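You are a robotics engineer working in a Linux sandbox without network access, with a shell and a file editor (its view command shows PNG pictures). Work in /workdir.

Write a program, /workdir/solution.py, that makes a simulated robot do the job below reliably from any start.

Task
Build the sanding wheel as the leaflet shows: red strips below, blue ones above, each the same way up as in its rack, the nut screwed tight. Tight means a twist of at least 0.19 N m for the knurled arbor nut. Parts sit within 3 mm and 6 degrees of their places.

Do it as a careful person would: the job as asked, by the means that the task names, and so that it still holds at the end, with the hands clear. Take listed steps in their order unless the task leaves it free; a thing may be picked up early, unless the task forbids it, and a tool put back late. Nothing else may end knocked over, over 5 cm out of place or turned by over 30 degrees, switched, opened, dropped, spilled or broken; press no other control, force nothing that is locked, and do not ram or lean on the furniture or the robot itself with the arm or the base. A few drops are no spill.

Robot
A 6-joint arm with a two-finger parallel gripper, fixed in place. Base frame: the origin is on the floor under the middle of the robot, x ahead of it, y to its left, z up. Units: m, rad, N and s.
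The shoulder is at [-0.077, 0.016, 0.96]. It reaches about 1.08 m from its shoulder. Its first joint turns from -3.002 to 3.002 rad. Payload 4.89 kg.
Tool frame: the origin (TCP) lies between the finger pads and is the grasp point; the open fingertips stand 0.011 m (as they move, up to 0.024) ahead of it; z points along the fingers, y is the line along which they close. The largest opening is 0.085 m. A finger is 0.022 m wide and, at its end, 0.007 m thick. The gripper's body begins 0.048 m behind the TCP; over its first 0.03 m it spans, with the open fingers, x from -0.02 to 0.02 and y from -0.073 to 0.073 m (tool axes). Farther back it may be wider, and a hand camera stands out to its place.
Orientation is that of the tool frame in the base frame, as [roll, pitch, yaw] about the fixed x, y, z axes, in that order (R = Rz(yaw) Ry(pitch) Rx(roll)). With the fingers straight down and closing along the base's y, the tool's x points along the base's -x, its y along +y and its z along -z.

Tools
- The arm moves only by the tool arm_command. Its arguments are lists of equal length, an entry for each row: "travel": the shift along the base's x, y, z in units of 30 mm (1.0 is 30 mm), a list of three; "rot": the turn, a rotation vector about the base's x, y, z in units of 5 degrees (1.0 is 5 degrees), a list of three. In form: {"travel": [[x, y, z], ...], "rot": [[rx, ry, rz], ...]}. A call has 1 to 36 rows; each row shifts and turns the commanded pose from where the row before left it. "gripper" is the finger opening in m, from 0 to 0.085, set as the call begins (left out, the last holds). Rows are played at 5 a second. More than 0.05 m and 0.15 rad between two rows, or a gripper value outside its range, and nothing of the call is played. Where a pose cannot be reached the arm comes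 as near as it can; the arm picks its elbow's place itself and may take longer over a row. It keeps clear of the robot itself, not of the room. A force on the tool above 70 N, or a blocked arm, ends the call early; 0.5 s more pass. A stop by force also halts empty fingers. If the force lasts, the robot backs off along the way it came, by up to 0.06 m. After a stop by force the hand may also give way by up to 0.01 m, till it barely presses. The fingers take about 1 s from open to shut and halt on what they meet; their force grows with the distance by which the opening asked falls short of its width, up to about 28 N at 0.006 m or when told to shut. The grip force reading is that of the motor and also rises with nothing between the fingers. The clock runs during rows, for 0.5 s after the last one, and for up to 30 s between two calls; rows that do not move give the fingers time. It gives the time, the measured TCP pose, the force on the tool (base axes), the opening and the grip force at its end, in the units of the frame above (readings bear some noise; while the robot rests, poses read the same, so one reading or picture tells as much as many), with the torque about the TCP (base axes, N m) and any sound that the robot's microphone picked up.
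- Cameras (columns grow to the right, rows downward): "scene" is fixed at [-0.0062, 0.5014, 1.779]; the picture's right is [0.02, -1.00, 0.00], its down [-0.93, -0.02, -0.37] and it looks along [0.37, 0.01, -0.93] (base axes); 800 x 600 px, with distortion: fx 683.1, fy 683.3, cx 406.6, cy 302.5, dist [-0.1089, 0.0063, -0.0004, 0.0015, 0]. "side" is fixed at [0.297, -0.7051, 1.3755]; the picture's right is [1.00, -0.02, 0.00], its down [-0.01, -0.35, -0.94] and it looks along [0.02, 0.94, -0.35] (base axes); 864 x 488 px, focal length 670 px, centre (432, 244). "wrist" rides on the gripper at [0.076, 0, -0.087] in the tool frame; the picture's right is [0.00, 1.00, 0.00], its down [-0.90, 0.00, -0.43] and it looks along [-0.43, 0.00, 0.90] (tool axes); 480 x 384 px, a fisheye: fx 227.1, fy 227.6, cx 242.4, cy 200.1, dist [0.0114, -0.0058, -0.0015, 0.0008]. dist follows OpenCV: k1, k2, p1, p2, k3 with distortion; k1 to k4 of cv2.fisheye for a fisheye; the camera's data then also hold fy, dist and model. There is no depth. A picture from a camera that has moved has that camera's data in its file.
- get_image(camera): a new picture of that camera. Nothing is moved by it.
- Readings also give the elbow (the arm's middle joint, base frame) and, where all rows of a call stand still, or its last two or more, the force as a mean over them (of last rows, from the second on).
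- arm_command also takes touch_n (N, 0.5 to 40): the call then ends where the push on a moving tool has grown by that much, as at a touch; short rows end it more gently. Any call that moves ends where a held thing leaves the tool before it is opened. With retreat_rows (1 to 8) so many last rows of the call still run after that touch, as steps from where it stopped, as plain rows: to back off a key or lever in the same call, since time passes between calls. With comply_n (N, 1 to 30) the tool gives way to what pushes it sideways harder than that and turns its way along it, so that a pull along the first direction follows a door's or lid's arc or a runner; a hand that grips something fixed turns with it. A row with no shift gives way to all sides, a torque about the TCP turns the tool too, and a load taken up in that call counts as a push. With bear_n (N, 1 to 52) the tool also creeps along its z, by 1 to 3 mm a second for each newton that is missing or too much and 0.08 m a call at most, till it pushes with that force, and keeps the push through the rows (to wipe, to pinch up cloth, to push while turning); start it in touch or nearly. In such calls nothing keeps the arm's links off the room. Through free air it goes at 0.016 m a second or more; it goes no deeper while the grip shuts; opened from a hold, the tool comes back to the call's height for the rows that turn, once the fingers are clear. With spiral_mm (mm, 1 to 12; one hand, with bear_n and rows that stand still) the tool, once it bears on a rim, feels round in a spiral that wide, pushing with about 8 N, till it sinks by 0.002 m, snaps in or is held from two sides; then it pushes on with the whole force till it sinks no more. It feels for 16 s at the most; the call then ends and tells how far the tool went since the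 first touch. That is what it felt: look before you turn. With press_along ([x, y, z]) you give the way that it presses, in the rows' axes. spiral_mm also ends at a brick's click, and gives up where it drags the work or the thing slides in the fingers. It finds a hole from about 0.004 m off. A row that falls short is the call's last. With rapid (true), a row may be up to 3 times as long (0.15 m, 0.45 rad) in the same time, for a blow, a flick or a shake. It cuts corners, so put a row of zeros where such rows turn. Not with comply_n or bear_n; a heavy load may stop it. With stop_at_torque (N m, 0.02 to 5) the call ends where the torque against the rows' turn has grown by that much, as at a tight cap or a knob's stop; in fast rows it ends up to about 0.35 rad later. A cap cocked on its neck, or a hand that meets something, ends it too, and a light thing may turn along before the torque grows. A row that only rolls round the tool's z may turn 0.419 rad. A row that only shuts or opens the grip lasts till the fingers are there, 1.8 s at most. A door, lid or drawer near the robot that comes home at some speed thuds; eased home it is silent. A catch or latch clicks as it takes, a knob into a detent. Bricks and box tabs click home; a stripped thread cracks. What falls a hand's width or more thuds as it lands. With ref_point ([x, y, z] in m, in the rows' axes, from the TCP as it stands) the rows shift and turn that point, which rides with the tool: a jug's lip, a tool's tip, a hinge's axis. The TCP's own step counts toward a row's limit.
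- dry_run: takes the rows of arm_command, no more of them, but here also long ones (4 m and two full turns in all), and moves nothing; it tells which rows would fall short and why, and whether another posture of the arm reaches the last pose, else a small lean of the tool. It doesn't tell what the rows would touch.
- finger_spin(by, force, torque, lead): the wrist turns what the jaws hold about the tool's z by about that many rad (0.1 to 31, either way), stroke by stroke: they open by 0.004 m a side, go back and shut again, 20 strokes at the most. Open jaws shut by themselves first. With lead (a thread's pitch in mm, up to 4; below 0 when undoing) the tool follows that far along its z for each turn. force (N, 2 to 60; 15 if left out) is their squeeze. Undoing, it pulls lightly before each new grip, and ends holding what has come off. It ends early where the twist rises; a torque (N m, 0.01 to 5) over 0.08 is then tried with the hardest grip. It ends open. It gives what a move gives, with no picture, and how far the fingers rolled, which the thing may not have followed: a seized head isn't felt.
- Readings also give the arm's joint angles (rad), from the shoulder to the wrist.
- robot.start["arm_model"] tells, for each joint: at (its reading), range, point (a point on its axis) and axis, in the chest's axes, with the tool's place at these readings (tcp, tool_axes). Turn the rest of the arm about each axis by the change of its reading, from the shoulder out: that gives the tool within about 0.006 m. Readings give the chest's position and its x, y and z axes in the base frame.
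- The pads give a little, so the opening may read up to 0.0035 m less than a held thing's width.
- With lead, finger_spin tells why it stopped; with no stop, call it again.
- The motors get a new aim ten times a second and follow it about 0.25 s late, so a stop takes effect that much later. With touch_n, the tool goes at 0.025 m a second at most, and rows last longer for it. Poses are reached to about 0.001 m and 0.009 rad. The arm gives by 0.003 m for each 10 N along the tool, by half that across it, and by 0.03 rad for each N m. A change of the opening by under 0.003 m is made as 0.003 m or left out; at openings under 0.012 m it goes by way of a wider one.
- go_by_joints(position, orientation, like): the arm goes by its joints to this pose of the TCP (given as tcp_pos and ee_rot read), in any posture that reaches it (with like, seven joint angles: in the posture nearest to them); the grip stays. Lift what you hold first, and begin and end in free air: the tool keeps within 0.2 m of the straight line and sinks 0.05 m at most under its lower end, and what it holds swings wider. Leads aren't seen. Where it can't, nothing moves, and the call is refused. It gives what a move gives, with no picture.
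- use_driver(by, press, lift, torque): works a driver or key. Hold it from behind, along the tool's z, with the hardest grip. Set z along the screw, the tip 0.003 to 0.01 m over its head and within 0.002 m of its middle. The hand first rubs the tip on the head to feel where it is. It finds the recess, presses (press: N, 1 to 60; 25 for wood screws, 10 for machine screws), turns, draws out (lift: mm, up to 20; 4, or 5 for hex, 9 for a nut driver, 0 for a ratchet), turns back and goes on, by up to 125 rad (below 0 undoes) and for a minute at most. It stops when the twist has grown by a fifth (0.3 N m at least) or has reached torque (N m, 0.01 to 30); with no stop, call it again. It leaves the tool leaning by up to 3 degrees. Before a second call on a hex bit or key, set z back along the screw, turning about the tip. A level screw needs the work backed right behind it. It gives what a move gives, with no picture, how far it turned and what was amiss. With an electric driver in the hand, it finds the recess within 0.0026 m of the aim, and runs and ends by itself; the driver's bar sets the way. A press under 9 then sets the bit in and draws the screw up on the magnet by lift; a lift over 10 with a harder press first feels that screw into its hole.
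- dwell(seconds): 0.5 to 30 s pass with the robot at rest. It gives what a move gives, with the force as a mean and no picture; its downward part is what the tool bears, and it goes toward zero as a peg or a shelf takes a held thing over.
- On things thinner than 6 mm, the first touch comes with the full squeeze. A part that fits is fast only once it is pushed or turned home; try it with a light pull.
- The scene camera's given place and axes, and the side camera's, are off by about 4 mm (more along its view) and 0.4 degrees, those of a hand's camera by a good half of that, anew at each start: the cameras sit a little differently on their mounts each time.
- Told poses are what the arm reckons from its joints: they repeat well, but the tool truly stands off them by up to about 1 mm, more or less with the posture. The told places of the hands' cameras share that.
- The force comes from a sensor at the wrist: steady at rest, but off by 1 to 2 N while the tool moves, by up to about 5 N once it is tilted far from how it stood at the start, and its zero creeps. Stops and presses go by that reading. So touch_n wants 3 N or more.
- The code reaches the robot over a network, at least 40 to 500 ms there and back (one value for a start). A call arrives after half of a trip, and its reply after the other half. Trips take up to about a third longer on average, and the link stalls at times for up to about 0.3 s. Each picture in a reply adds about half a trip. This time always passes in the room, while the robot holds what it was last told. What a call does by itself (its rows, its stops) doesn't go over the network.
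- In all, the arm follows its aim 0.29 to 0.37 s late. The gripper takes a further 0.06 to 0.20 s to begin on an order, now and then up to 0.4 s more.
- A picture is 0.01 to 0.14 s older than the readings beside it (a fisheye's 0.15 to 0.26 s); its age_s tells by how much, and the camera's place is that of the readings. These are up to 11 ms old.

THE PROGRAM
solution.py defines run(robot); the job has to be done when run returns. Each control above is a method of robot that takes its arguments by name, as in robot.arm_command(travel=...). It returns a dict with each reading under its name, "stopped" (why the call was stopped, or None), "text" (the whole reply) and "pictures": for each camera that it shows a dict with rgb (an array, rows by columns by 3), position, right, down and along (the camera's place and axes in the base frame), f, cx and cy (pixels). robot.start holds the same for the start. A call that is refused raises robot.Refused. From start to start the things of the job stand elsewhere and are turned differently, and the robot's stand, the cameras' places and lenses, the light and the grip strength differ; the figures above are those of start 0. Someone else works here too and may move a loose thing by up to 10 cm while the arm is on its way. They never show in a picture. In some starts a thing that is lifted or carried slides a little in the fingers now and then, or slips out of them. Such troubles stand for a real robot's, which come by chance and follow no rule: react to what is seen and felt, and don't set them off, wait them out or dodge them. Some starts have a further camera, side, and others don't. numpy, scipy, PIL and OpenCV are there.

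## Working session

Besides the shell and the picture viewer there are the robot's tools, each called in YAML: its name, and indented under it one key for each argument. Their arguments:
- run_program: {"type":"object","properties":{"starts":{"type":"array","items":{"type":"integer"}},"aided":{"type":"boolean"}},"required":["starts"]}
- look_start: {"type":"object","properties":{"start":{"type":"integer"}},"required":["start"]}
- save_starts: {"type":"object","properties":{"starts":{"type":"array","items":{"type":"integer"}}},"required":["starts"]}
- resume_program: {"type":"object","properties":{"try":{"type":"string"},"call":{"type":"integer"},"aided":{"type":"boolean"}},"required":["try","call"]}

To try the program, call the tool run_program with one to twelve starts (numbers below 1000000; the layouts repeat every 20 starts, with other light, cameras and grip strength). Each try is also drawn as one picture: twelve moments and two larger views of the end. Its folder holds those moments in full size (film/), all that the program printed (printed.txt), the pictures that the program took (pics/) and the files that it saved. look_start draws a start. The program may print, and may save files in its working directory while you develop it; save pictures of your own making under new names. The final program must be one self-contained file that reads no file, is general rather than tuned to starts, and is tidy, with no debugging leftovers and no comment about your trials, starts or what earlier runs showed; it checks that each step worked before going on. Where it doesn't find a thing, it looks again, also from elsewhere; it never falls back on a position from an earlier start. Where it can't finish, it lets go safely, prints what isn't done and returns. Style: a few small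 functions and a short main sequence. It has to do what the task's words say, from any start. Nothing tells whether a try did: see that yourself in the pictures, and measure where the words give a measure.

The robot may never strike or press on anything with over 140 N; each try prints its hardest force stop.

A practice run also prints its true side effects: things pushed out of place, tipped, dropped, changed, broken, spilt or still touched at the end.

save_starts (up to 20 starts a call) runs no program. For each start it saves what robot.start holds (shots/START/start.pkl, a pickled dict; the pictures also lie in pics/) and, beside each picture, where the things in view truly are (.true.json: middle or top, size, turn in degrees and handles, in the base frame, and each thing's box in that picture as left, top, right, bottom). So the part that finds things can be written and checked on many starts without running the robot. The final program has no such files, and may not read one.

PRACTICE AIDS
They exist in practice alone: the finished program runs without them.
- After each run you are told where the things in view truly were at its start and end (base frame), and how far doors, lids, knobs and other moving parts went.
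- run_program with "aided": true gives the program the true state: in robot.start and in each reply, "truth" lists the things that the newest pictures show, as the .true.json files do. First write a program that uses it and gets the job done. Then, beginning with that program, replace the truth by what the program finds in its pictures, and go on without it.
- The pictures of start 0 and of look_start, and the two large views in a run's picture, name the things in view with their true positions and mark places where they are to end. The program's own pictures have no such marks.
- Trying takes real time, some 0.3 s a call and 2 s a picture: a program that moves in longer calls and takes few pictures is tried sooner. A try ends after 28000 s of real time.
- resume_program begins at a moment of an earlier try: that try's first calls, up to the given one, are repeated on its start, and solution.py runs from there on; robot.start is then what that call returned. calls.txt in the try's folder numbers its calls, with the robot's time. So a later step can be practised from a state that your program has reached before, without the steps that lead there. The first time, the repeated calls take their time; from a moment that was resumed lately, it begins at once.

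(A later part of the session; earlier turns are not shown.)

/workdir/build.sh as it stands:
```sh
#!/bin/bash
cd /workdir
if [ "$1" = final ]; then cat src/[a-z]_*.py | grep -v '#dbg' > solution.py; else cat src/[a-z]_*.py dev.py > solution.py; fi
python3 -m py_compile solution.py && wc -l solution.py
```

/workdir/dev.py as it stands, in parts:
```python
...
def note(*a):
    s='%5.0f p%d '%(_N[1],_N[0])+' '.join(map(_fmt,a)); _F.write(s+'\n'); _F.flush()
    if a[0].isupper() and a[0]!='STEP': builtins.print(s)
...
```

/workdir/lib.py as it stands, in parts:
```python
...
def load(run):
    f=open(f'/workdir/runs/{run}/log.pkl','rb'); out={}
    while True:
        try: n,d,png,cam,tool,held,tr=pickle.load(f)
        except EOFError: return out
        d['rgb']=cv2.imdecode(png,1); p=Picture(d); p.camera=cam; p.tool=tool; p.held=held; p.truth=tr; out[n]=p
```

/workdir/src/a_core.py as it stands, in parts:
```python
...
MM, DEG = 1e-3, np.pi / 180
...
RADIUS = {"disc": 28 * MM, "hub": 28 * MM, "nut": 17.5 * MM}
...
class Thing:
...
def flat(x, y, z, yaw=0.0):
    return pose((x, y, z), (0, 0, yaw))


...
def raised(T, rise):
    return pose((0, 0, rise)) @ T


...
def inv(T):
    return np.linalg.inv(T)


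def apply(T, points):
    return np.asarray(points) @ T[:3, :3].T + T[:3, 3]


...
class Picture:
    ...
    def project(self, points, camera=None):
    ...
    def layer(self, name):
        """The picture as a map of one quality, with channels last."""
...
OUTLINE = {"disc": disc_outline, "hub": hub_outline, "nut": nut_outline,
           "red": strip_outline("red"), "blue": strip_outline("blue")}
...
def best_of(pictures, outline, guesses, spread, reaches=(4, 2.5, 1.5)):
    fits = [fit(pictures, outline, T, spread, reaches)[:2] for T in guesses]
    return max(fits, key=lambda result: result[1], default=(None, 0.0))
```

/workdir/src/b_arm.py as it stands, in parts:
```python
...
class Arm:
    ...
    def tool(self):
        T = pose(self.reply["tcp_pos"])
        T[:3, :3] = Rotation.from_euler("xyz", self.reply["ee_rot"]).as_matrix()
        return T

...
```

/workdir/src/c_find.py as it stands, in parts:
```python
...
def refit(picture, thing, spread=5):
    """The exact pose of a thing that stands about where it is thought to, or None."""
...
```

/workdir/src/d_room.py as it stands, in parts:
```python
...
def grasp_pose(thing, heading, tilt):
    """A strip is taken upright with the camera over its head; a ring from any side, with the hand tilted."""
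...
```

```bash
cd /workdir && cat src/c_find.py src/d_room.py
```

```text
# ---------------------------------------------------------------- finding things on the table

class TopView:
    """A picture laid onto level planes, on a grid round the origin of a frame."""

    def __init__(self, picture, frame, half_x=0.45, half_y=0.3, step=2 * MM):
        self.picture, self.frame, self.step = picture, frame, step
        x, y = np.meshgrid(np.arange(-half_x, half_x, step), np.arange(-half_y, half_y, step))
        self.points = apply(frame, np.stack([x, y, 0 * x], -1))

    def at(self, layer, z):
        self.points[..., 2] = z
        return self.picture.sample(layer, self.picture.project(self.points))[..., 0]

    def correlate(self, view, samples, yaw=0.0):
        """Sums the view under samples (x, y, weight), laid at each cell in turn."""
        cells = np.round(apply(flat(0, 0, 0, yaw), samples * [1, 1, 0])[:, :2] / self.step).astype(int)
        size = np.abs(cells).max()
        kernel = np.zeros((2 * size + 1,) * 2, np.float32)
        np.add.at(kernel, (cells[:, 1] + size, cells[:, 0] + size), samples[:, 2])
        return cv2.filter2D(view, -1, kernel, borderType=cv2.BORDER_REPLICATE)

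    def peaks(self, scores, z, yaws, least, count):
        """The best (score, pose) in a stack of score maps, one map for each yaw."""
        score = scores.max(0)
        tops = np.argwhere((score == ndimage.maximum_filter(score, int(0.04 / self.step) | 1)) & (score > least))
        tops = sorted(map(tuple, tops), key=lambda cell: -score[cell])[:count]
        return [(score[i, j], flat(*self.points[i, j, :2], z, yaw_of(self.frame) + yaws[np.argmax(scores[:, i, j])]))
                for i, j in tops]

    def match(self, layer, parts, yaws, least, count=1, limits=(None, None)):
        """Looks for a pattern of (height, samples) parts; its poses are given at the first height."""
        views = [self.at(layer, z) for z, _ in parts]
        views = [np.clip(np.where(np.isnan(view), 0, view - np.nanmedian(view)), *limits) for view in views]
        scores = np.array([sum(self.correlate(view, samples, yaw) for view, (_, samples) in zip(views, parts))
                           for yaw in yaws])
        return [T for _, T in self.peaks(scores, parts[0][0], yaws, least, count)]

    def circles(self, z, radius, count):
        """(score, pose) of the places round which the edges at this height best follow a circle."""
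        gy, gx = np.nan_to_num(np.gradient(cv2.GaussianBlur(self.at("log", z), (0, 0), 0.6)))
        norm, t = gx * gx + gy * gy + 1.5 ** 2, np.linspace(0, 2 * np.pi, 96, endpoint=False)
        score = sum(self.correlate(field / norm, np.column_stack([radius * np.cos(t), radius * np.sin(t), wave / len(t)]))
                    for field, wave in ((gx * gx - gy * gy, np.cos(2 * t)), (2 * gx * gy, np.sin(2 * t))))
        return self.peaks(score[None], z, [0], 0.5, count)


def patch(x0, x1, y0, y1, weight):
    """Samples over a rectangle (mm) whose weights add up to weight."""
    x, y = np.meshgrid(np.linspace(x0, x1, int(x1 - x0) // 2 + 1), np.linspace(y0, y1, int(y1 - y0) // 2 + 1))
    return np.column_stack([x.ravel() * MM, y.ravel() * MM, np.full(x.size, weight / x.size)])


def find_arbor(picture, frame):
    """The arbor's pose with y away from the robot, or None."""
    top = patch(-30, 30, -30, 30, 1)
    top = top[np.hypot(top[:, 0], top[:, 1]) > 27 * MM]
    top[:, 2] = 0.7 / len(top)
    lugs = [patch(40, 52, -10, 10, 0.15), patch(-52, -40, -10, 10, 0.15)]
    gaps = [patch(x, x + 10, y, y + 12, -0.125) for x in (-52, 42) for y in (-30, 18)]
    pattern = [(TABLE + 0.042, top), (TABLE + 0.007, np.vstack(lugs + gaps)), (COLLAR, patch(-14, 14, -14, 14, -0.5))]
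    guesses = TopView(picture, frame).match("yellow", pattern, np.arange(-90, 90, 10) * DEG, least=5, count=3)
    guesses = [flat(*T[:2, 3], TABLE, yaw_of(T)) for T in guesses]
    arbor, seen = best_of([picture], arbor_outline, guesses, (4, 4, 0, 0, 0, 6))
    return arbor if seen > 0.6 else None


def find_rack(picture, arbor, colour):
    """The poses of the six strips that stand in a row, or an empty list."""
    offsets, top = (np.arange(6) - 2.5) * RACK_PITCH, RACK_FLOOR + HEIGHT[colour]
    comb = np.vstack([patch(1, 17, y - 3, y + 3, 1 / 6) for y in offsets / MM]
                     + [patch(1, 17, y + 15, y + 23, -1 / 5) for y in offsets[:5] / MM])
    racks = TopView(picture, arbor).match(colour, [(top, comb)], np.arange(44, 137, 2) * DEG, least=12, limits=(0, 60))
    return [rack @ flat(0, y, 0) for rack in racks for y in offsets]


def leaflet_outline(eye):
    """The leaflet's frame lies in the middle of its foot, y toward its back."""
    x, (y, z) = LEAFLET_WIDTH / 2 / MM, unit(LEAFLET_SLOPE)[:2] * LEAFLET_LENGTH / MM
    return [("log", np.vstack([line((-x, 0, 2), (x, 0, 2), 40), line((-x, 0, 2), (-x, y, z), 30),
                               line((x, 0, 2), (x, y, z), 30)]))]


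def find_leaflet(picture, arbor):
    x = LEAFLET_WIDTH / 2 / MM
    pattern = [(TABLE, np.vstack([patch(-x, x, 2, 10, 1), patch(-x, x, -10, -2, -1)]))]
    for rise in (10, 40, 70, 100):
        y = rise / np.tan(LEAFLET_SLOPE)
        sides = [patch(s * (x + d) - 4, s * (x + d) + 4, y - 4, y + 4, -np.sign(d) / 8) for s in (-1, 1) for d in (-6, 6)]
        pattern.append((TABLE + rise * MM, np.vstack(sides)))
    guesses = TopView(picture, arbor, step=3 * MM).match("log", pattern, np.arange(-24, 25, 2) * DEG, least=10,
                                                         limits=(-10, 40))
    leaflet, seen = best_of([picture], leaflet_outline, guesses, (8, 8, 0, 0, 0, 2), (4, 3, 2))
    return leaflet if seen > 0.4 else None


def find_tray(picture, arbor):
    """The least and greatest x and y, in the arbor's frame, of each wide red thing."""
    view = TopView(picture, arbor, half_x=0.6, step=4 * MM)
    blobs, count = ndimage.label(ndimage.binary_opening(view.at("red", TABLE + 0.02) > 40, iterations=8))
    areas = [apply(inv(arbor), view.points[blobs == k + 1]) for k in range(count)]
    return [np.column_stack([area.min(0) - 0.012, area.max(0) + 0.012])[:2].ravel() for area in areas]


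def on_circles(picture, layer, T, radii):
    points = np.stack([apply(T, arc(radius / MM, 0, 36)[:, :3]) for radius in radii])
    return np.nan_to_num(picture.sample(layer, picture.project(points)))


def find_rings(picture, frame, half_x, half_y):
    """Discs, hubs and nuts that lie on the table, as (score, thing)."""
    view, found = TopView(picture, frame, half_x, half_y), []
    for kind, radius in RADIUS.items():
        for roundness, T in view.circles(TABLE + HEIGHT[kind], radius, 8):
            shade = (np.median(on_circles(picture, "log", T, [0.5 * radius, 0.85 * radius]))
                     - np.median(on_circles(picture, "log", T, [radius + 0.012])))
            if (shade > -12) == (kind == "disc"):
                T, seen, _ = fit([picture], silhouette(kind), T, (2, 2, 0, 0, 0, 0), (2, 1.5))
                found.append((roundness + seen, Thing(kind, T)))
    return [(score, thing) for score, thing in found if score > 1]


def refit(picture, thing, spread=5):
    """The exact pose of a thing that stands about where it is thought to, or None."""
    yaws = np.arange(0, 60, 15) * DEG if thing.kind == "hub" else [0]
    turn = 0 if thing.kind in ("disc", "nut") else 8
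    T, seen = best_of([picture], OUTLINE[thing.kind], [thing.pose @ flat(0, 0, 0, yaw) for yaw in yaws],
                      (spread, spread, 0, 0, 0, turn), (7, 4, 2.5, 1.5))
    note("refit", thing.kind, seen, inv(thing.pose) @ T)  #dbg
    return T if seen > 0.5 else None


# ---------------------------------------------------------------- room for the hand
# A solid is a list of planes that close it in from the sides and from above.

def block(T, x0, x1, y0, y1, top):
    return np.array([[-1, 0, 0, x0], [1, 0, 0, -x1], [0, -1, 0, y0], [0, 1, 0, -y1], [0, 0, 1, T[2, 3] - top]]) @ inv(T)


def post(T, radius, top):
    sides = [np.r_[unit(a), -unit(a) @ T[:3, 3] - radius] for a in np.arange(16) * np.pi / 8]
    return np.vstack(sides + [[0, 0, 1, -top]])


def hand_points(width):
    """Points on the hand, in the tool frame; each row of the table is a level z, an x range and a y range."""
    tip, half = fingertip(width) / MM, width / 2 / MM
    widest = 61 + 0.3 * half
    shapes = [[(tip, -11, 11, half, half + 7), (tip - 5, -11, 11, half, half + 7),
               (tip - 7, -11, 11, half, half + 14), (tip - 26, -11, 11, half, half + 16),
               (tip - 38, -14, 14, half, half + 31), (-66, -16, 16, 0, widest), (-92, -16, 16, 0, widest)],
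              [(tip - 38, -20, 20, half, half + 12), (-48, -20, 20, 0, 28), (-84, -20, 20, 0, 42)],
              [(-81, -62, 99, 0, 17), (-120, -62, 99, 0, 17)]]
    points = [tuple(point) for z in range(-84, -180, -12) for point in arc(38.5, z, 24)[:, :3] / MM]
    for shape in map(np.array, shapes):
        for z in np.union1d(shape[:, 0], np.arange(shape[-1, 0], shape[0, 0], 8)):
            x0, x1, y0, y1 = (np.interp(-z, -shape[:, 0], column) for column in shape.T[1:])
            points += [(x, side * y, z) for x in np.linspace(x0, x1, int(x1 - x0) // 16 + 2)
                       for y in (y0, y1) for side in (-1, 1)]
    return np.unique(points, axis=0) * MM


def gap(points, solids):
    return np.min([(points @ solid[:, :3].T + solid[:, 3]).max(1) for solid in solids], axis=0)


def clearance(T, hand, solids):
    """The least gap between the solids and the hand or the wrist at the tool pose T."""
    wrist, axis = T[:3, 3] - 0.242 * T[:3, 2], unit(base_and_roll(T)[0] + np.pi / 2)
    link = np.cross(axis, T[:3, 2])
    link /= np.linalg.norm(link)
    joints = wrist + np.array([-0.02 * link, 0.05 * T[:3, 2], 0.1 * link, 0.1 * link - 0.127 * axis])
    return min(gap(apply(T, hand), solids).min(), gap(joints, solids).min() - 0.06)


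def solid_of(thing):
    T = thing.pose
    if thing.kind in RADIUS:
        return post(T, RADIUS[thing.kind], T[2, 3])
    return block(T, 0, STRIP_LENGTH[thing.kind], -STRIP_WIDTH / 2, STRIP_WIDTH / 2, T[2, 3])


def points_of(thing):
    """Points round the top and the bottom of a thing."""
    if thing.kind in RADIUS:
        top = arc(RADIUS[thing.kind] / MM, 0, 12)[:, :3]
    else:
        top = np.array([(x, y, 0) for x in np.linspace(0, STRIP_LENGTH[thing.kind], 4) for y in (-4 * MM, 4 * MM)])
    return apply(thing.pose, np.vstack([top, top - (0, 0, HEIGHT[thing.kind])]))


def span(kind):
    """The width of a thing between the fingers."""
    return 2 * RADIUS[kind] if kind in RADIUS else STRIP_WIDTH


def opening(kind):
    return span(kind) + 0.013


def grasp_pose(thing, heading, tilt):
    """A strip is taken upright with the camera over its head; a ring from any side, with the hand tilted."""
    if thing.kind not in RADIUS:
        return thing.pose @ downward((0.0235, 0, 0.007), np.pi)
    depth = {"disc": 0.0068, "hub": 0.016, "nut": 0.0155}[thing.kind]
    along = -0.011 * tilt / (50 * DEG)
    lowest = thing.pose[:3, 3] - (0, 0, depth - (along + 0.011) * np.sin(tilt))
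    return downward(lowest, heading, tilt) @ pose((-along, 0, -fingertip(span(thing.kind))))


def rating(T, hand, solids):
    """How good a tool pose is; above zero, the hand is clear and the last joint within its range."""
    roll = abs(base_and_roll(T)[1])
    return min(clearance(T, hand, solids) - 0.002, 0.012) * (1 - 0.1 * roll) if roll < 171 * DEG else -1


def grasps(thing, solids, tilts):
    """The clear (heading, tilt) for taking a thing, the best first."""
    hand = hand_points(opening(thing.kind))
    solids = [solid for solid in solids if gap(thing.pose[None, :3, 3], [solid])[0] < 0.35]
    ways = list(itertools.product(np.arange(0, 360, 10) * DEG, tilts)) if thing.kind in RADIUS else [(0, 0)]
    ratings = [rating(grasp_pose(thing, *way), hand, solids) for way in ways]
    return [ways[k] for k in np.argsort(ratings)[::-1] if ratings[k] > 0]


def route(start, end, hand, solids, detour):
    """Up, across as low as is clear, and down; by way of the detour's place where it has to turn in a tight spot."""
    for turn_at in ([], [end], [start]):
        stops = [start] + [pose(detour - T[:3, 3]) @ T for T in turn_at] + [end]
        for z in np.arange(max(start[2, 3], end[2, 3]), 1.16, 0.012):
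            level = [at_height(T, z) for T in stops]
            across = [T for A, B in zip(level, level[1:]) for T in sweep(A, B)]
            least = min(0.012, *(clearance(at_height(T, 1.3), hand, solids) - 0.002 for T in (start, end)))
            if all(clearance(T, hand, solids) > least for T in across):
                return sweep(start, level[0]) + across + sweep(level[-1], end)
    return None
```

```bash
cd /workdir && cat src/e_bench.py src/f_moves.py; cat lib.py vw.py
```

```text
# ---------------------------------------------------------------- the work place

def wheel_places(arbor, racks):
    """Where the parts go, in the leaflet's order; the slots farthest from a rack are filled first."""
    places, z = [], COLLAR - TABLE
    for kind in ("disc", "hub", "red", "disc", "hub", "blue", "disc", "nut"):
        if kind in RADIUS:
            z += HEIGHT[kind]
            places.append(Thing(kind, arbor @ flat(0, 0, z)))
        else:
            slots = [arbor @ flat(0, 0, z - HEIGHT["hub"] + HEIGHT[kind], k * np.pi / 3) @ flat(SLOT, 0, 0) for k in range(6)]
            places += [Thing(kind, T) for T in sorted(slots, key=lambda T: -apart(T, racks[kind][2]))]
    return places


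class Bench:
    """What is known of the work place: what stands fast, what lies loose and what is on the wheel."""

    def __init__(self, arbor):
        self.arbor, self.loose, self.places, self.built, self.pictures = arbor, [], [], 0, []
        self.fixed = [block(arbor, -0.032, 0.032, -0.032, 0.032, TABLE + 0.042),
                      block(arbor, -0.054, 0.054, -0.012, 0.012, TABLE + 0.012),
                      post(arbor, 0.023, COLLAR), post(arbor, 0.0093, HEX_TOP + 0.004), post(arbor, 0.006, STUD_TOP)]

    def solids(self, without=None, built=None):
        things = self.places[:self.built if built is None else built] + self.loose
        return self.fixed + [solid_of(thing) for thing in things if thing is not without]

    def read_layout(self, picture):
        """Takes the racks, the leaflet and the tray from a picture; tells whether they were found."""
        racks = {colour: find_rack(picture, self.arbor, colour) for colour in STRIP_LENGTH}
        leaflet = find_leaflet(picture, self.arbor)
        if leaflet is None or not all(racks.values()):
            return False
        self.places = wheel_places(self.arbor, racks)
        for colour, strips in racks.items():
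            self.loose += [Thing(colour, T) for T in strips]
            middle = strips[2] @ flat(STRIP_LENGTH[colour] / 2, RACK_PITCH / 2, 0)
            self.fixed.append(block(middle, -0.036, 0.036, -0.116, 0.116, TABLE + 0.015))
        half, top = LEAFLET_WIDTH / 2 + 0.003, TABLE + LEAFLET_LENGTH * np.sin(LEAFLET_SLOPE)
        face = np.array([0, -np.sin(LEAFLET_SLOPE), np.cos(LEAFLET_SLOPE), -0.003]) @ inv(leaflet)
        back = (inv(self.arbor) @ leaflet)[1, 3] + 0.2
        self.fixed += [np.vstack([block(leaflet, -half, half, -0.003, 1, top), face]), block(self.arbor, -2, 2, back, 1, 2)]
        self.fixed += [block(self.arbor, *area, TABLE + 0.03) for area in find_tray(picture, self.arbor)]
        self.fixed += [block(self.arbor, x, x + 1, -0.2, 1, top) for x in (-1 - KIT_REACH, KIT_REACH)]
        return True

    def in_sight(self, picture, thing):
        foot = at_height(thing.pose, TABLE + 0.005)[:3, 3]
        return gap(np.linspace(foot, picture.camera[:3, 3], 100), self.fixed + [solid_of(t) for t in self.places[:self.built]]).min() > 0

    def read_rings(self, pictures):
        """Lists the discs, hubs and the nut anew, each from the picture that shows it best."""
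        self.pictures, found, rings = pictures, [], []
        for picture in pictures:
            x = np.clip(apply(inv(self.arbor), picture.camera[:3, 3])[0], -0.2, 0.2)
            found += [(score, thing) for score, thing in find_rings(picture, self.arbor @ flat(x, 0, 0), 0.2, 0.3)
                      if self.in_sight(picture, thing)]
        for score, thing in sorted(found, key=lambda entry: -entry[0]):
            free = all(apart(thing.pose, ring.pose) > RADIUS[thing.kind] + RADIUS[ring.kind] - 0.008 for ring in rings)
            if free and sum(ring.kind == thing.kind for ring in rings) < self.needed(thing.kind):
                rings.append(thing)
                note("ring", thing.kind, score, inv(self.arbor) @ thing.pose)  #dbg
        self.loose = rings + [thing for thing in self.loose if thing.kind not in RADIUS]

    def needed(self, kind):
        return sum(place.kind == kind for place in self.places[self.built:])

    def is_bare(self, T):
        """Whether the table round T looked bare, and of one colour with the rest, in the nearest picture."""
        picture = min(self.pictures, key=lambda picture: apart(picture.camera, T))
        usual = np.median(on_circles(picture, "rgb", self.arbor @ flat(0, -0.1, 0), [0.04, 0.06, 0.08]), axis=(0, 1))
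        ratios = on_circles(picture, "rgb", at_height(T, TABLE), np.arange(0.005, 0.052, 0.005)) / usual
        ratios = ndimage.uniform_filter(ratios, (2, 3, 1))
        return np.abs(ratios - 1).max() < 0.3 and np.ptp(ratios, axis=2).max() < 0.12

    def spare_places(self, thing):
        """Free places on the table for a thing, from which it can be taken once the wheel is built."""
        solids, found = self.solids(thing, len(self.places)), []
        for x, y in itertools.product(np.arange(-0.3, 0.31, 0.02), np.arange(-0.17, 0.07, 0.02)):
            T = self.arbor @ flat(x, y, 0, np.pi / 2)
            room = gap(T[None, :3, 3], solids)[0]
            if room > 0.04 and np.hypot(x, y) > 0.14 and np.hypot(*T[:2, 3]) > 0.43:
                found.append((min(room, 0.065) - 0.05 * apart(T, thing.pose), T))
        for _, T in sorted(found, key=lambda entry: -entry[0]):
            if self.is_bare(T):
                place = Thing(thing.kind, T @ flat(-STRIP_LENGTH.get(thing.kind, 0) / 2, 0, HEIGHT[thing.kind]))
                if grasps(place, solids, [TILT[thing.kind]]):
                    yield place


# ---------------------------------------------------------------- looking round

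def travel(arm, bench, target, without=None, **options):
    """Goes to the target on a clear way; tells whether there was one."""
    hand = hand_points(max(arm.width, options.get("gripper", 0)))
    if arm.held:
        hand = np.vstack([hand, points_of(arm.held)])
    poses = route(arm.tool, target, hand, bench.solids(without), (bench.arbor @ flat(0, -0.05, 0))[:3, 3])
    if poses is None or not arm.reaches(poses):
        note("no way", poses is None, target)  #dbg
        return False
    if not arm.play(rows_along(poses), **options):
        raise Trouble("the arm was stopped on its way")
    return True


def overview(frame, x=0.0, y=0.05):
    return frame @ downward((x, y, 0.36), -np.pi / 2)


def locate_arbor(arm):
    """Finds the arbor with the scene camera, or else with the wrist camera from several places."""
    scene = Picture(arm.robot.start["pictures"]["scene"])
    eye, sight = scene.camera[:3, 3], scene.camera[:3, 2]
    aim = eye + sight * (TABLE - eye[2]) / sight[2]
    frame = flat(*aim, np.arctan2(aim[1], aim[0]) - np.pi / 2)
    guess = find_arbor(scene, frame)
    frame = frame if guess is None else guess
    for x, y in ((0, 0.05), (0.15, 0), (-0.15, 0)):
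        arm.play(rows_along(sweep(arm.tool, overview(frame, x, y))), gripper=0.085)
        arbor = find_arbor(arm.look(), frame)
        if arbor is not None:
            return arbor
    raise Trouble("the arbor was not found")


def measure_arbor(arm, arbor):
    """Views from all round give both the arbor's exact place and how the wrist camera sits on its mount."""
    pictures = []
    for heading, height in ((-90, 0.29), (30, 0.205), (-30, 0.205), (-90, 0.205), (-150, 0.205), (-210, 0.205)):
        if not arm.play(rows_along(sweep(arm.tool, arbor @ downward((0, 0, height), heading * DEG)))):
            raise Trouble("the arm could not go round the arbor")
        pictures.append(arm.look())
    arm.rise(0.1)
    arbor, seen, arm.correction = fit(pictures, arbor_outline, arbor, (5, 5, 0, 0, 0, 3), (8, 5, 3, 2, 1.5, 1.5),
                                      (2, 2, 4, 0.3, 0.3, 0.3))
    note("arbor", seen, arbor, arm.correction)  #dbg
    if seen < 0.6:
        raise Trouble("the arbor could not be measured")
    return arbor


def survey(arm, bench):
    """Looks the bench over from three places, and from three others if something is missing."""
    pictures = []
    for views in (((0, 0.05), (-0.2, 0.05), (0.2, 0.05)), ((0.27, 0.12), (0.08, 0.14), (-0.1, 0.14), (-0.3, 0.12))):
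        for x, y in views:
            if travel(arm, bench, overview(bench.arbor, x, y), gripper=0.085):
                pictures.append(arm.look())
        if bench.places or any(bench.read_layout(picture) for picture in pictures):
            bench.read_rings(pictures)
            if all(sum(thing.kind == kind for thing in bench.loose) == bench.needed(kind) for kind in RADIUS):
                return
    if not bench.places:
        raise Trouble("the racks or the leaflet were not found")


# ---------------------------------------------------------------- taking and putting down

def take(arm, bench, thing, tilts):
    """Grips a loose thing and lifts it a little; tells whether it could be reached."""
    for way in grasps(thing, bench.solids(thing), tilts)[:12]:
        if travel(arm, bench, raised(grasp_pose(thing, *way), 0.04), gripper=opening(thing.kind)):
            break
    else:
        return False
    note("take", thing.kind, np.array(way) / DEG)  #dbg
    found = refit(arm.look(), thing)
    if found is None:
        raise Trouble(f"the {thing.kind} part is not where it was")
    thing.pose = found
    arm.go(raised(grasp_pose(thing, *way), 0.04))
    if not arm.go(grasp_pose(thing, *way), step=0.005, touch_n=8):
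        raise Trouble(f"the fingers met something beside the {thing.kind} part")
    arm.grip(0)
    arm.held = Thing(thing.kind, inv(arm.tool) @ thing.pose)
    bench.loose.remove(thing)
    arm.rise(0.02, step=0.01)
    check_grip(arm)
    return True


def check_grip(arm, picture=None):
    """Makes sure that the thing is still held, and sees how it lies between the fingers."""
    kind = arm.held.kind
    if abs(arm.width - span(kind) + 0.001) > 0.003:
        arm.held = None
        raise Trouble(f"the {kind} part is not in the fingers")
    picture = picture or arm.look()
    spread = {"disc": (3, 3, 1, 0, 0, 0), "nut": (3, 3, 1, 0, 0, 0), "hub": (3, 3, 1, 0, 0, 5)}.get(kind, (1, 1, 1, 1, 2, 2))
    T, seen, _ = fit([picture], OUTLINE[kind], picture.tool @ arm.held.pose, spread)
    note("held", kind, seen, inv(arm.held.pose) @ inv(picture.tool) @ T)  #dbg
    if seen > 0.4:
        arm.held.pose = inv(picture.tool) @ T


def carry(arm, bench, place, hover):
    """Brings the held thing to so far above its place, turned the way that leaves the hand most room."""
    kind, hand = place.kind, hand_points(opening(place.kind))
    count = {"disc": 24, "nut": 24, "hub": 6}.get(kind, 1)
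    turned = [place.pose @ flat(0, 0, 0, 2 * np.pi * k / count) for k in range(count)]
    solids = bench.solids()
    for T in sorted(turned, key=lambda T: -rating(T @ inv(arm.held.pose), hand, solids))[:4]:
        note("carry", kind, rating(T @ inv(arm.held.pose), hand, solids))  #dbg
        if travel(arm, bench, raised(T, hover) @ inv(arm.held.pose)):
            return T
    raise Trouble(f"there is no way to the {kind} part's place")


def lower(arm, target, force, step=0.005):
    """Lowers the held thing toward its target till it bears; tells how far above the target it ends."""
    arm.rise(target[2, 3] - (arm.tool @ arm.held.pose)[2, 3] - 0.003, step=step, touch_n=force)
    note("lower", arm.held.kind, inv(target) @ arm.tool @ arm.held.pose)  #dbg
    return (arm.tool @ arm.held.pose)[2, 3] - target[2, 3]


def let_go(arm, rise=0.03):
    arm.grip(opening(arm.held.kind))
    arm.held = None
    arm.rise(rise, step=0.015)


def put_aside(arm, bench):
    """Stands the held thing on a free place of the table."""
    place = next(bench.spare_places(Thing(arm.held.kind, arm.tool @ arm.held.pose)), None)
    if place is None:
        raise Trouble("there is no free place on the table")
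    target = carry(arm, bench, place, 0.02)
    check_grip(arm)
    arm.go(raised(target, 0.02) @ inv(arm.held.pose))
    lower(arm, target, 6)
    bench.loose.append(Thing(place.kind, target))
    let_go(arm)


def move_aside(arm, bench, thing):
    note("aside", thing.kind, inv(bench.arbor) @ thing.pose)  #dbg
    if not take(arm, bench, thing, np.array([0, 12, 24, 35]) * DEG):
        return False
    put_aside(arm, bench)
    return True


def fetch(arm, bench, kind):
    """Takes the part of this kind that is nearest to the arbor, having moved what it would shut in."""
    for _ in range(8):
        things = sorted(bench.loose, key=lambda thing: apart(thing.pose, bench.arbor))
        wanted = next((thing for thing in things if thing.kind == kind), None)
        if wanted is None:
            raise Trouble(f"no {kind} part was found")
        wheel = bench.fixed + [solid_of(place) for place in bench.places[:bench.built + 1]]
        shut_in = [thing for thing in things if thing is not wanted and apart(thing.pose, bench.arbor) < 0.16
                   and not grasps(thing, wheel, [0, TILT[thing.kind]])]
        if any(move_aside(arm, bench, thing) for thing in shut_in):
            continue
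        if take(arm, bench, wanted, [TILT[kind]]):
            return
        if not any(move_aside(arm, bench, thing) for thing in sorted(things, key=lambda t: apart(t.pose, wanted.pose))[:3]):
            break
    raise Trouble(f"the {kind} part cannot be reached")


# ---------------------------------------------------------------- building

def over_stud(arm, bench, place):
    """Holds the ring just over the stud; returns its place, turned as it is held."""
    hover = STUD_TOP + 0.004 + HEIGHT[place.kind] - place.pose[2, 3]
    target = carry(arm, bench, place, hover)
    check_grip(arm)
    arm.go(raised(target, hover) @ inv(arm.held.pose))
    note("over", inv(target) @ arm.tool @ arm.held.pose)  #dbg
    return target


def slide_on(arm, bench, place):
    """Puts a disc or a hub onto the arbor."""
    target = over_stud(arm, bench, place)
    if lower(arm, target, 12) > 0.003:
        raise Trouble(f"the {place.kind} did not go down")
    let_go(arm)
    T, seen, _ = fit([arm.look()], OUTLINE[place.kind], target, (1, 1, 2, 0, 0, 3 * (place.kind == "hub")))
    note("placed", seen, inv(target) @ T)  #dbg


def aim_foot(arm, target, offset):
    """Brings the held strip's foot over its slot, closer than the arm's steps by tilting the hand a little."""
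    foot = np.array([0, 0, -HEIGHT[arm.held.kind]])
    options = np.array(list(itertools.product(*[(-1, 0, 1)] * 2, [0], *[(-1, 0, 1)] * 2, [0]))) * arm.STEP

    def miss(change):
        T = pose(arm.tool[:3, 3] + change[:3]) @ pose(turn=change[3:]) @ pose(-arm.tool[:3, 3]) @ arm.tool
        T = inv(target) @ T @ arm.held.pose
        x, y, _ = apply(T, foot) / MM
        return np.linalg.norm([x - offset, 0.3 * y, *(0.25 * turn_between(np.eye(4), T)[:2] / DEG)])

    arm.go(target @ inv(arm.held.pose))
    for _ in range(4):
        best = min(options, key=miss)
        if miss(np.zeros(6)) < miss(best) + 0.1:
            break
        arm.move(best)
    note("aim", offset, apply(inv(target) @ arm.tool @ arm.held.pose, foot) / MM)  #dbg


def insert(arm, bench, place):
    """Slides a strip down its slot in the hub."""
    hub = next(thing for thing in bench.places[bench.built::-1] if thing.kind == "hub")
    height = HEIGHT["hub"] + 0.002
    beside = place.pose @ flat(0.045, 0, height + 0.002)
    if not travel(arm, bench, beside @ inv(arm.held.pose)):
        raise Trouble("there is no way to the slot")
    for offset in (0, 0.6, -0.6, 1.2, -1.2):
        picture = arm.look()
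        check_grip(arm, picture)
        T, seen, _ = fit([picture], hub_outline, hub.pose, (1, 1, 0, 0, 0, 4))
        note("hub", seen, inv(hub.pose) @ T)  #dbg
        target = T @ inv(hub.pose) @ place.pose
        aim_foot(arm, raised(target, height), offset)
        arm.rise(-0.008, step=0.001, touch_n=4)
        note("entry", inv(target) @ arm.tool @ arm.held.pose)  #dbg
        if (arm.tool @ arm.held.pose)[2, 3] < target[2, 3] + height - 0.0065 and lower(arm, target, 8) < 0.002:
            let_go(arm, 0.025)
            return
        arm.go(raised(target, height + 0.002) @ inv(arm.held.pose), step=0.005)
        arm.go(beside @ inv(arm.held.pose))
    raise Trouble(f"a {place.kind} strip did not go into its slot")


def screw_on(arm, bench, place):
    target = over_stud(arm, bench, place)
    arm.look("side")  #dbg
    lower(arm, target, 5, step=0.002)
    for _ in range(5):
        arm.look("side")  #dbg
        arm.reply = arm.robot.finger_spin(by=31, lead=1.5, torque=0.35)
        print(arm.reply["text"])
        arm.look()
        if "twist" in arm.reply["text"]:
            break
    arm.look("side")  #dbg
    let_go(arm)


FITTING = {"disc": slide_on, "hub": slide_on, "red": insert, "blue": insert, "nut": screw_on}


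def run(robot):
    arm = Arm(robot)
    bench = Bench(measure_arbor(arm, locate_arbor(arm)))
    survey(arm, bench)
    for place in bench.places:
        note("STEP", bench.built, place.kind)  #dbg
        for attempt in range(3):
            try:
                fetch(arm, bench, place.kind)
                FITTING[place.kind](arm, bench, place)
                bench.built += 1
                break
            except Trouble as trouble:
                note("TROUBLE", str(trouble))  #dbg
                if arm.held:
                    return
                arm.rise(0.05)
                survey(arm, bench)
        else:
            return
    travel(arm, bench, overview(bench.arbor))
    arm.look()
import glob,pickle
exec(''.join(open(f).read() for f in sorted(glob.glob('/workdir/src/[a-z]_*.py'))))
def _fmt(v):
    if isinstance(v,np.ndarray) and v.shape==(4,4):
        return '[%.1f %.1f %.1f | %.1f %.1f %.1f]'%(*(v[:3,3]/MM),*Rotation.from_matrix(v[:3,:3]).as_euler('xyz',degrees=True))
    if isinstance(v,np.ndarray): return str(np.round(v,2).tolist())
    if isinstance(v,(float,np.floating)): return '%.3f'%v
    return str(v)
def note(*a): print(*map(_fmt,a))
def load(run):
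    f=open(f'/workdir/runs/{run}/log.pkl','rb'); out={}
    while True:
        try: n,d,png,cam,tool,held,tr=pickle.load(f)
        except EOFError: return out
        d['rgb']=cv2.imdecode(png,1); p=Picture(d); p.camera=cam; p.tool=tool; p.held=held; p.truth=tr; out[n]=p
# usage: vw.py run n[:x0,y0,size] ...
import sys
exec(open('/workdir/lib.py').read())
L=load(sys.argv[1]); ims=[]
for a in sys.argv[2:]:
    n,*box=a.split(':'); p=L[int(n)]; im=p.data['rgb']
    x,y,s=map(int,box[0].split(',')) if box else (0,0,im.shape[1])
    k=600/s; im=cv2.resize(im[y:y+int(s*.8),x:x+s],None,fx=k,fy=k,interpolation=cv2.INTER_CUBIC); o=np.zeros((480,600,3),np.uint8); im=im[:480,:600]; o[:im.shape[0],:im.shape[1]]=im
    if p.held and box and p.data.get('model')=='fisheye':
        T=p.tool@p.held[1]
        for _,e in OUTLINE[p.held[0]](apply(inv(T),p.camera[:3,3])):
            for u in p.project(apply(T,e[:,:3])): cv2.circle(o,tuple(np.int32((u+.5-(x,y))*k)),1,(0,255,0),-1)
    cv2.putText(o,n,(5,20),0,.7,(0,255,0),2); ims.append(o)
c=3 if len(ims)>4 else 2
while len(ims)%c: ims.append(0*ims[0])
cv2.imwrite('/workdir/v/a.png',np.vstack([np.hstack(ims[i:i+c]) for i in range(0,len(ims),c)])[...,::-1])
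```

View /workdir/start0/pics/000_scene.png

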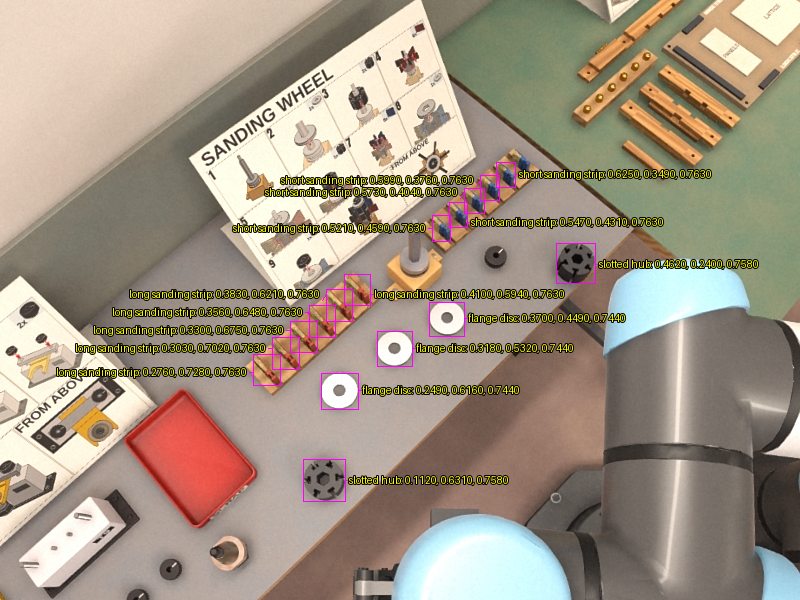

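```bash
cd /workdir && cat runs/015_start0/notes.txt; ls runs/015_start0; cat t13.py t14.py; cat truth.py
```

```text
   26 p7 arbor 0.922 [444.9 501.2 740.0 | 0.0 0.0 -45.2] [1.4 0.2 -4.9 | -0.3 0.1 -0.0]
   40 p10 ring disc 1.942 [-110.9 -68.8 8.0 | 0.0 0.0 0.0]
   40 p10 ring disc 1.942 [-16.2 -90.3 8.0 | 0.0 0.0 0.0]
   40 p10 ring disc 1.882 [-218.9 -58.5 8.0 | 0.0 0.0 0.0]
   40 p10 ring nut 1.879 [115.2 -72.2 18.5 | 0.0 0.0 0.0]
   40 p10 ring hub 1.571 [-326.6 -145.1 36.0 | 0.0 0.0 0.0]
   51 p13 no way False [318.5 798.6 1100.0 | -180.0 0.0 -135.2]
   51 p13 ring disc 1.942 [-110.9 -68.8 8.0 | 0.0 0.0 0.0]
   51 p13 ring disc 1.942 [-16.2 -90.3 8.0 | 0.0 0.0 0.0]
   51 p13 ring disc 1.882 [-218.9 -58.5 8.0 | 0.0 0.0 0.0]
   51 p13 ring nut 1.879 [115.2 -72.2 18.5 | 0.0 0.0 0.0]
   51 p13 ring hub 1.571 [-326.6 -145.1 36.0 | 0.0 0.0 0.0]
   51 p13 STEP 0 disc
   59 p13 take disc [90.0, 35.0]
   59 p14 refit disc 1.000 [0.3 -0.9 0.0 | 0.0 0.0 0.0]
   67 p15 held disc 0.911 [-1.1 0.9 -0.4 | 0.0 0.0 0.0]
   67 p15 carry disc 0.004
   74 p16 held disc 0.789 [0.0 0.1 0.3 | -0.0 0.0 -0.0]
   76 p16 over [-0.4 0.4 120.2 | 0.1 -0.2 -0.1]
   82 p16 lower disc [0.2 -0.1 -0.4 | -0.1 -0.2 -0.1]
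   85 p17 placed 0.700 [0.1 0.2 -0.7 | 0.0 0.0 0.0]
   85 p17 STEP 1 hub
   85 p17 aside blue [79.0 2.0 40.5 | 0.0 0.0 90.0]
   90 p17 take blue [0.0, 0.0]
   90 p18 refit blue 0.914 [3.0 -4.0 0.0 | 0.0 0.0 -0.8]
   98 p19 held blue 0.845 [0.1 -1.2 -0.1 | 0.2 -0.1 0.1]
   98 p19 carry blue 0.011
  102 p20 held blue 0.862 [0.4 -0.0 -0.7 | -0.1 -1.2 -0.0]
  105 p20   reply stopped in row 6: the force on the tool changed by as much as was asked; the commanded pos [] F [-0.2, 0.3, 1.6] w 0.008
  105 p20 lower blue [0.6 -0.4 0.3 | -0.1 0.2 0.2]
  113 p20 take hub [230.0, 35.0]
  113 p21 refit hub 0.735 [0.6 -0.2 0.0 | 0.0 0.0 22.8]
  121 p22 held hub 0.779 [0.7 0.2 0.7 | 0.0 0.0 -1.7]
  121 p22 carry hub 0.003
  126 p23 held hub 0.775 [-0.0 0.0 -0.3 | 0.0 0.0 0.4]
  128 p23 over [0.6 -0.1 112.7 | -0.0 -0.2 -0.1]
  133 p23 lower hub [1.2 0.1 0.3 | 0.0 -0.1 -0.0]
  137 p24 placed 0.745 [0.3 0.5 -0.6 | 0.0 0.0 0.6]
  137 p24 STEP 2 red
  142 p24 take red [0.0, 0.0]
  142 p25 refit red 0.276 [-1.4 -3.1 0.0 | 0.0 0.0 -1.2]
  142 p25 TROUBLE the red part is not where it was
  155 p28 ring disc 1.961 [-111.1 -68.7 8.0 | 0.0 0.0 0.0]
  155 p28 ring disc 1.911 [-219.1 -58.4 8.0 | 0.0 0.0 0.0]
  155 p28 ring nut 1.859 [114.9 -72.6 18.5 | 0.0 0.0 0.0]
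  164 p31 no way False [318.5 798.6 1100.0 | -180.0 0.0 -135.2]
  164 p31 ring disc 1.961 [-111.1 -68.7 8.0 | 0.0 0.0 0.0]
  164 p31 ring disc 1.911 [-219.1 -58.4 8.0 | 0.0 0.0 0.0]
  164 p31 ring nut 1.859 [114.9 -72.6 18.5 | 0.0 0.0 0.0]
  170 p31 take red [0.0, 0.0]
  170 p32 refit red 0.276 [1.3 -3.2 0.0 | 0.0 0.0 28.8]
  170 p32 TROUBLE the red part is not where it was
  183 p35 ring disc 1.957 [-110.9 -68.8 8.0 | 0.0 0.0 0.0]
  183 p35 ring disc 1.905 [-218.7 -58.5 8.0 | 0.0 0.0 0.0]
  183 p35 ring nut 1.857 [114.9 -72.4 18.5 | 0.0 0.0 0.0]
  193 p38 no way False [318.5 798.6 1100.0 | -180.0 0.0 -135.2]
  193 p38 ring disc 1.957 [-110.9 -68.8 8.0 | 0.0 0.0 0.0]
  193 p38 ring disc 1.905 [-218.7 -58.5 8.0 | 0.0 0.0 0.0]
  193 p38 ring nut 1.857 [114.9 -72.4 18.5 | 0.0 0.0 0.0]
  198 p38 take red [0.0, 0.0]
  198 p39 refit red 0.276 [-2.7 -2.8 0.0 | 0.0 0.0 -3.6]
  198 p39 TROUBLE the red part is not where it was
  212 p42 ring disc 1.961 [-111.0 -68.9 8.0 | 0.0 0.0 0.0]
  212 p42 ring disc 1.869 [-219.2 -58.3 8.0 | 0.0 0.0 0.0]
  212 p42 ring nut 1.861 [114.8 -72.6 18.5 | 0.0 0.0 0.0]
  221 p45 no way False [318.5 798.6 1100.0 | -180.0 0.0 -135.2]
  221 p45 ring disc 1.961 [-111.0 -68.9 8.0 | 0.0 0.0 0.0]
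  221 p45 ring disc 1.869 [-219.2 -58.3 8.0 | 0.0 0.0 0.0]
  221 p45 ring nut 1.861 [114.8 -72.6 18.5 | 0.0 0.0 0.0]
calls.txt
film
film.png
log.pkl
notes.txt
pics
printed.txt
solution.py
exec(open('lib.py').read())
import time
O=pickle.load(open('over.pkl','rb')); HP=pose(turn=(.126*DEG,-.126*DEG,0)); _n=note
for i,(A,c,ds,sc) in O.items():
    note=lambda *a:0
    P=[Picture(d,c@HP) for d in ds]; b=Bench(A); t0=time.time(); b.read_layout(P[0]); b.read_rings(P); t1=time.time()
    s=f'{i} {t1-t0:.1f}s '
    for th in b.loose:
        g=grasps(th,b.solids(th),[TILT[th.kind]]); 
        w=b.fixed+[solid_of(p) for p in b.places[:2 if th.kind=='red' else 10 if th.kind=='blue' else 17]]
        g2=grasps(th,w,[0,TILT[th.kind]])
        if th.kind in RADIUS or not g or not g2: s+=' %s(%d,%d)%d/%d'%(th.kind,*(inv(A)@th.pose)[:2,3]/MM,len(g),len(g2))
        if not g: s+='!any%d'%len(grasps(th,b.solids(th),np.array([0,12,24,35])*DEG))
    t2=time.time(); sp=[next(b.spare_places(t),None) for t in (b.loose[0],b.loose[-1])]
    print(s,f'{t2-t1:.1f}s',[None if x is None else np.round((inv(A)@x.pose)[:2,3]/MM).tolist() for x in sp],f'{time.time()-t2:.1f}s')
exec(open('lib.py').read())
O=pickle.load(open('over.pkl','rb')); HP=pose(turn=(.126*DEG,-.126*DEG,0)); note=lambda *a:0
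for i,kind in ((3,'nut'),(7,'disc')):
    A,c,ds,sc=O[i]; P=[Picture(d,c@HP) for d in ds]; b=Bench(A); b.read_layout(P[0]); b.read_rings(P)
    th=min((t for t in b.loose if t.kind==kind),key=lambda t:apart(t.pose,A)); S=b.solids(th); H=hand_points(opening(kind)); R=[]
    for tilt in (-20,-12,0,12,24,35):
        for h in range(0,360,5):
            T=grasp_pose(th,yaw_of(A)+h*DEG,tilt*DEG); c=[clearance(T,H,[s]) for s in S]; k=np.argmin(c)
            R.append((round(c[k]/MM,1),h,tilt,int(k),np.round(H[np.argmin(gap(apply(T,H),[S[k]]))]/MM).tolist(),round(base_and_roll(T)[1]/DEG)))
    for r in sorted(R)[::-1][:8]: print(i,r)
import json,pickle,numpy as np
def truth(i):
    T={}
    for c in ['scene','wrist','side']:
        for t in json.load(open(f'shots/{i}/pics/000_{c}.true.json'))['things']:
            T[(t['name'],tuple(t['centre']))]=t
    return list(T.values())
def start(i): return pickle.load(open(f'shots/{i}/start.pkl','rb'))
```

```bash
cd /workdir && cat > t16.py <<'E'
exec(open('lib.py').read())
L=load('015_start0')
ims=[]
for n,kind in ((25,'red'),(18,'blue')):
    p=L[n]; T=p.tool@inv(raised(grasp_pose(Thing(kind,np.eye(4)),0,0),0.04))
    u=p.project(T[:3,3]); x,y=int(u[0])-40,int(u[1])-50
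    for lay in ('rgb',kind,'log'):
        im=p.layer(lay)[y:y+80,x:x+80]
        if lay!='rgb': im=np.repeat(np.clip((im-im.min())/(np.ptp(im))*255,0,255),3,2)
        im=cv2.resize(im.astype(np.uint8),None,fx=6,fy=6,interpolation=cv2.INTER_CUBIC)
        if lay!='rgb':
          for l,e in OUTLINE[kind](apply(inv(T),p.camera[:3,3])):
            if l==lay:
              for u in p.project(apply(T,e[:,:3])): cv2.circle(im,tuple(np.int32((u+.5-(x,y))*6)),1,(0,255,0),-1)
        ims.append(im)
cv2.imwrite('v/a.png',np.vstack([np.hstack(ims[:3]),np.hstack(ims[3:])])[...,::-1])
E
python3 t16.py
```

```text
(no output)
```

View /workdir/v/a.png

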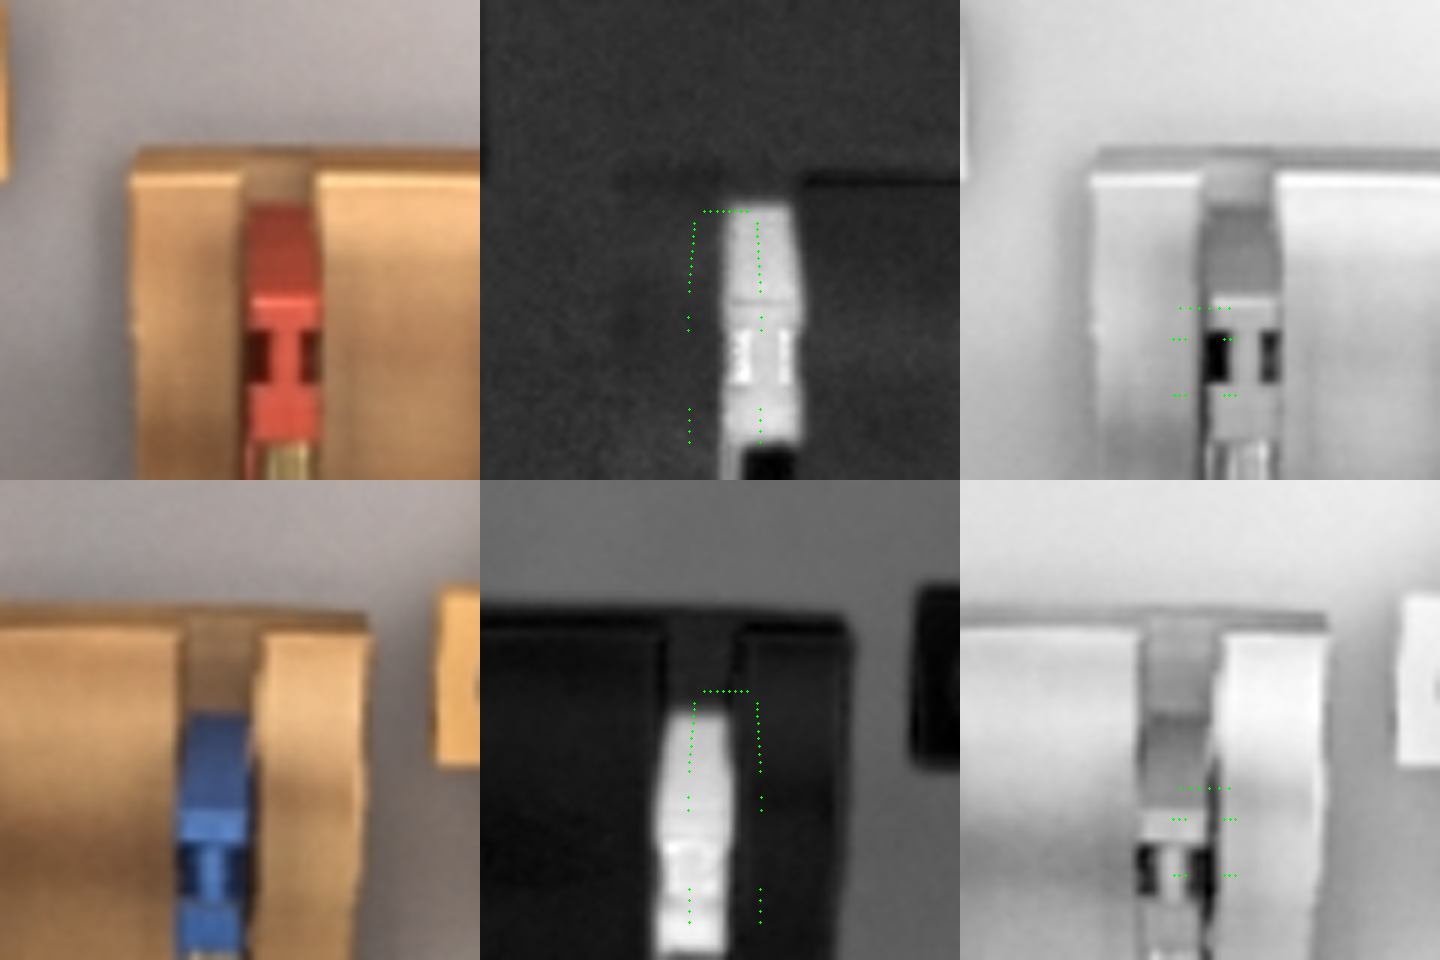

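```bash
cd /workdir && python3 - <<'E'
import re
s=open('src/c_find.py').read()
a=s.index('def refit(')
s=s[:a]+'''def refit(picture, thing):
    """The exact pose of a thing that stands about where it is thought to, or None."""
    if thing.kind in RADIUS:
        shifts = [flat(0, 0, 0, yaw * DEG) for yaw in range(0, 60 if thing.kind == "hub" else 1, 15)]
    else:
        shifts = [flat(x * MM, y * MM, 0) for x in (-4, 0, 4) for y in (-5, 0, 5)]
    turn = 0 if thing.kind in ("disc", "nut") else 8
    T, seen = best_of([picture], OUTLINE[thing.kind], [thing.pose @ shift for shift in shifts],
                      (5, 5, 0, 0, 0, turn), (7, 4, 2.5, 1.5))
    note("refit", thing.kind, seen, inv(thing.pose) @ T)  #dbg
    return T if seen > 0.5 else None
'''
s=s.replace("T, (2, 2, 0, 0, 0, 0), (2, 1.5))","T, (4, 4, 0, 0, 0, 0), (5, 3, 1.5))")
open('src/c_find.py','w').write(s)
E
python3 t13.py; ./build.sh
```

```text
0 1.6s  disc(-111,-68)28/17 disc(-16,-90)15/6 disc(-219,-58)35/65 nut(115,-72)34/52 hub(-326,-144)20/54 hub(197,-173)34/68 blue(81,2)1/0 1.2s [[-120.0, -150.0], [80.0, -168.0]] 0.3s
1 1.5s  disc(-155,-45)26/54 disc(117,-51)28/37 nut(146,-127)34/68 hub(262,-134)23/57 hub(-10,-135)28/48 disc(-330,140)0/20!any35 blue(71,32)1/0 1.4s [[-120.0, -110.0], [220.0, -68.0]] 0.3s
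2 1.4s  disc(238,-54)22/44 disc(52,-91)18/11 disc(-240,-91)29/61 nut(203,-144)34/68 hub(-102,-50)27/23 hub(-50,-136)29/54 red(-82,16)1/0 blue(79,14)1/0 1.4s [[160.0, -70.0], [140.0, -88.0]] 0.3s
3 1.5s  disc(186,-124)34/63 disc(-323,-92)11/33 nut(-11,56)0/0!any0 disc(-128,-160)31/62 hub(43,-92)22/16 hub(-92,-47)21/14 blue(85,10)1/0 1.5s [[260.0, -110.0], [260.0, -68.0]] 0.3s
4 1.5s  disc(277,-39)14/31 disc(-91,-86)27/31 disc(-286,-79)23/57 nut(190,-68)34/68 hub(82,-84)27/35 hub(267,-148)24/59 blue(85,22)1/0 1.3s [[160.0, -150.0], [160.0, -168.0]] 0.3s
5 1.5s  disc(-94,-74)28/13 disc(-9,-60)3/0 disc(-142,-171)32/61 hub(131,-107)30/60 hub(43,-143)28/56 nut(174,244)0/0!any13 blue(93,11)1/0 1.6s [[-180.0, -70.0], [240.0, -128.0]] 0.3s
6 1.5s  disc(-326,-120)20/54 disc(254,-130)26/60 hub(-20,-82)14/7 nut(162,-139)34/68 disc(-223,-162)34/67 hub(-133,-114)29/60 blue(108,-20)1/0 blue(71,-12)1/0 1.4s [[60.0, -150.0], [80.0, -148.0]] 0.3s
7 1.5s  disc(-92,-143)23/58 disc(-315,-99)17/51 disc(-11,61)0/0!any0 nut(-66,-60)18/0 hub(162,-117)30/62 hub(-184,-146)34/66 blue(133,-33)1/0 blue(96,-40)1/0 1.5s [[-20.0, -150.0], [60.0, -168.0]] 0.3s
8 1.5s  disc(84,-118)28/51 disc(-246,-39)20/49 disc(257,-138)23/57 nut(166,-148)34/68 hub(-60,-119)28/41 hub(-224,-136)35/70 blue(125,-33)1/0 blue(87,-35)1/0 1.3s [[-140.0, -70.0], [-140.0, -88.0]] 0.3s
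9 1.4s  disc(-259,-92)27/62 disc(126,-101)28/56 disc(228,-126)27/61 nut(-51,-52)6/0 hub(-139,-77)30/59 hub(-196,-184)34/68 blue(125,-18)1/0 blue(87,-15)1/0 1.1s [[-80.0, -150.0], [40.0, -168.0]] 0.3s
1036 solution.py
```

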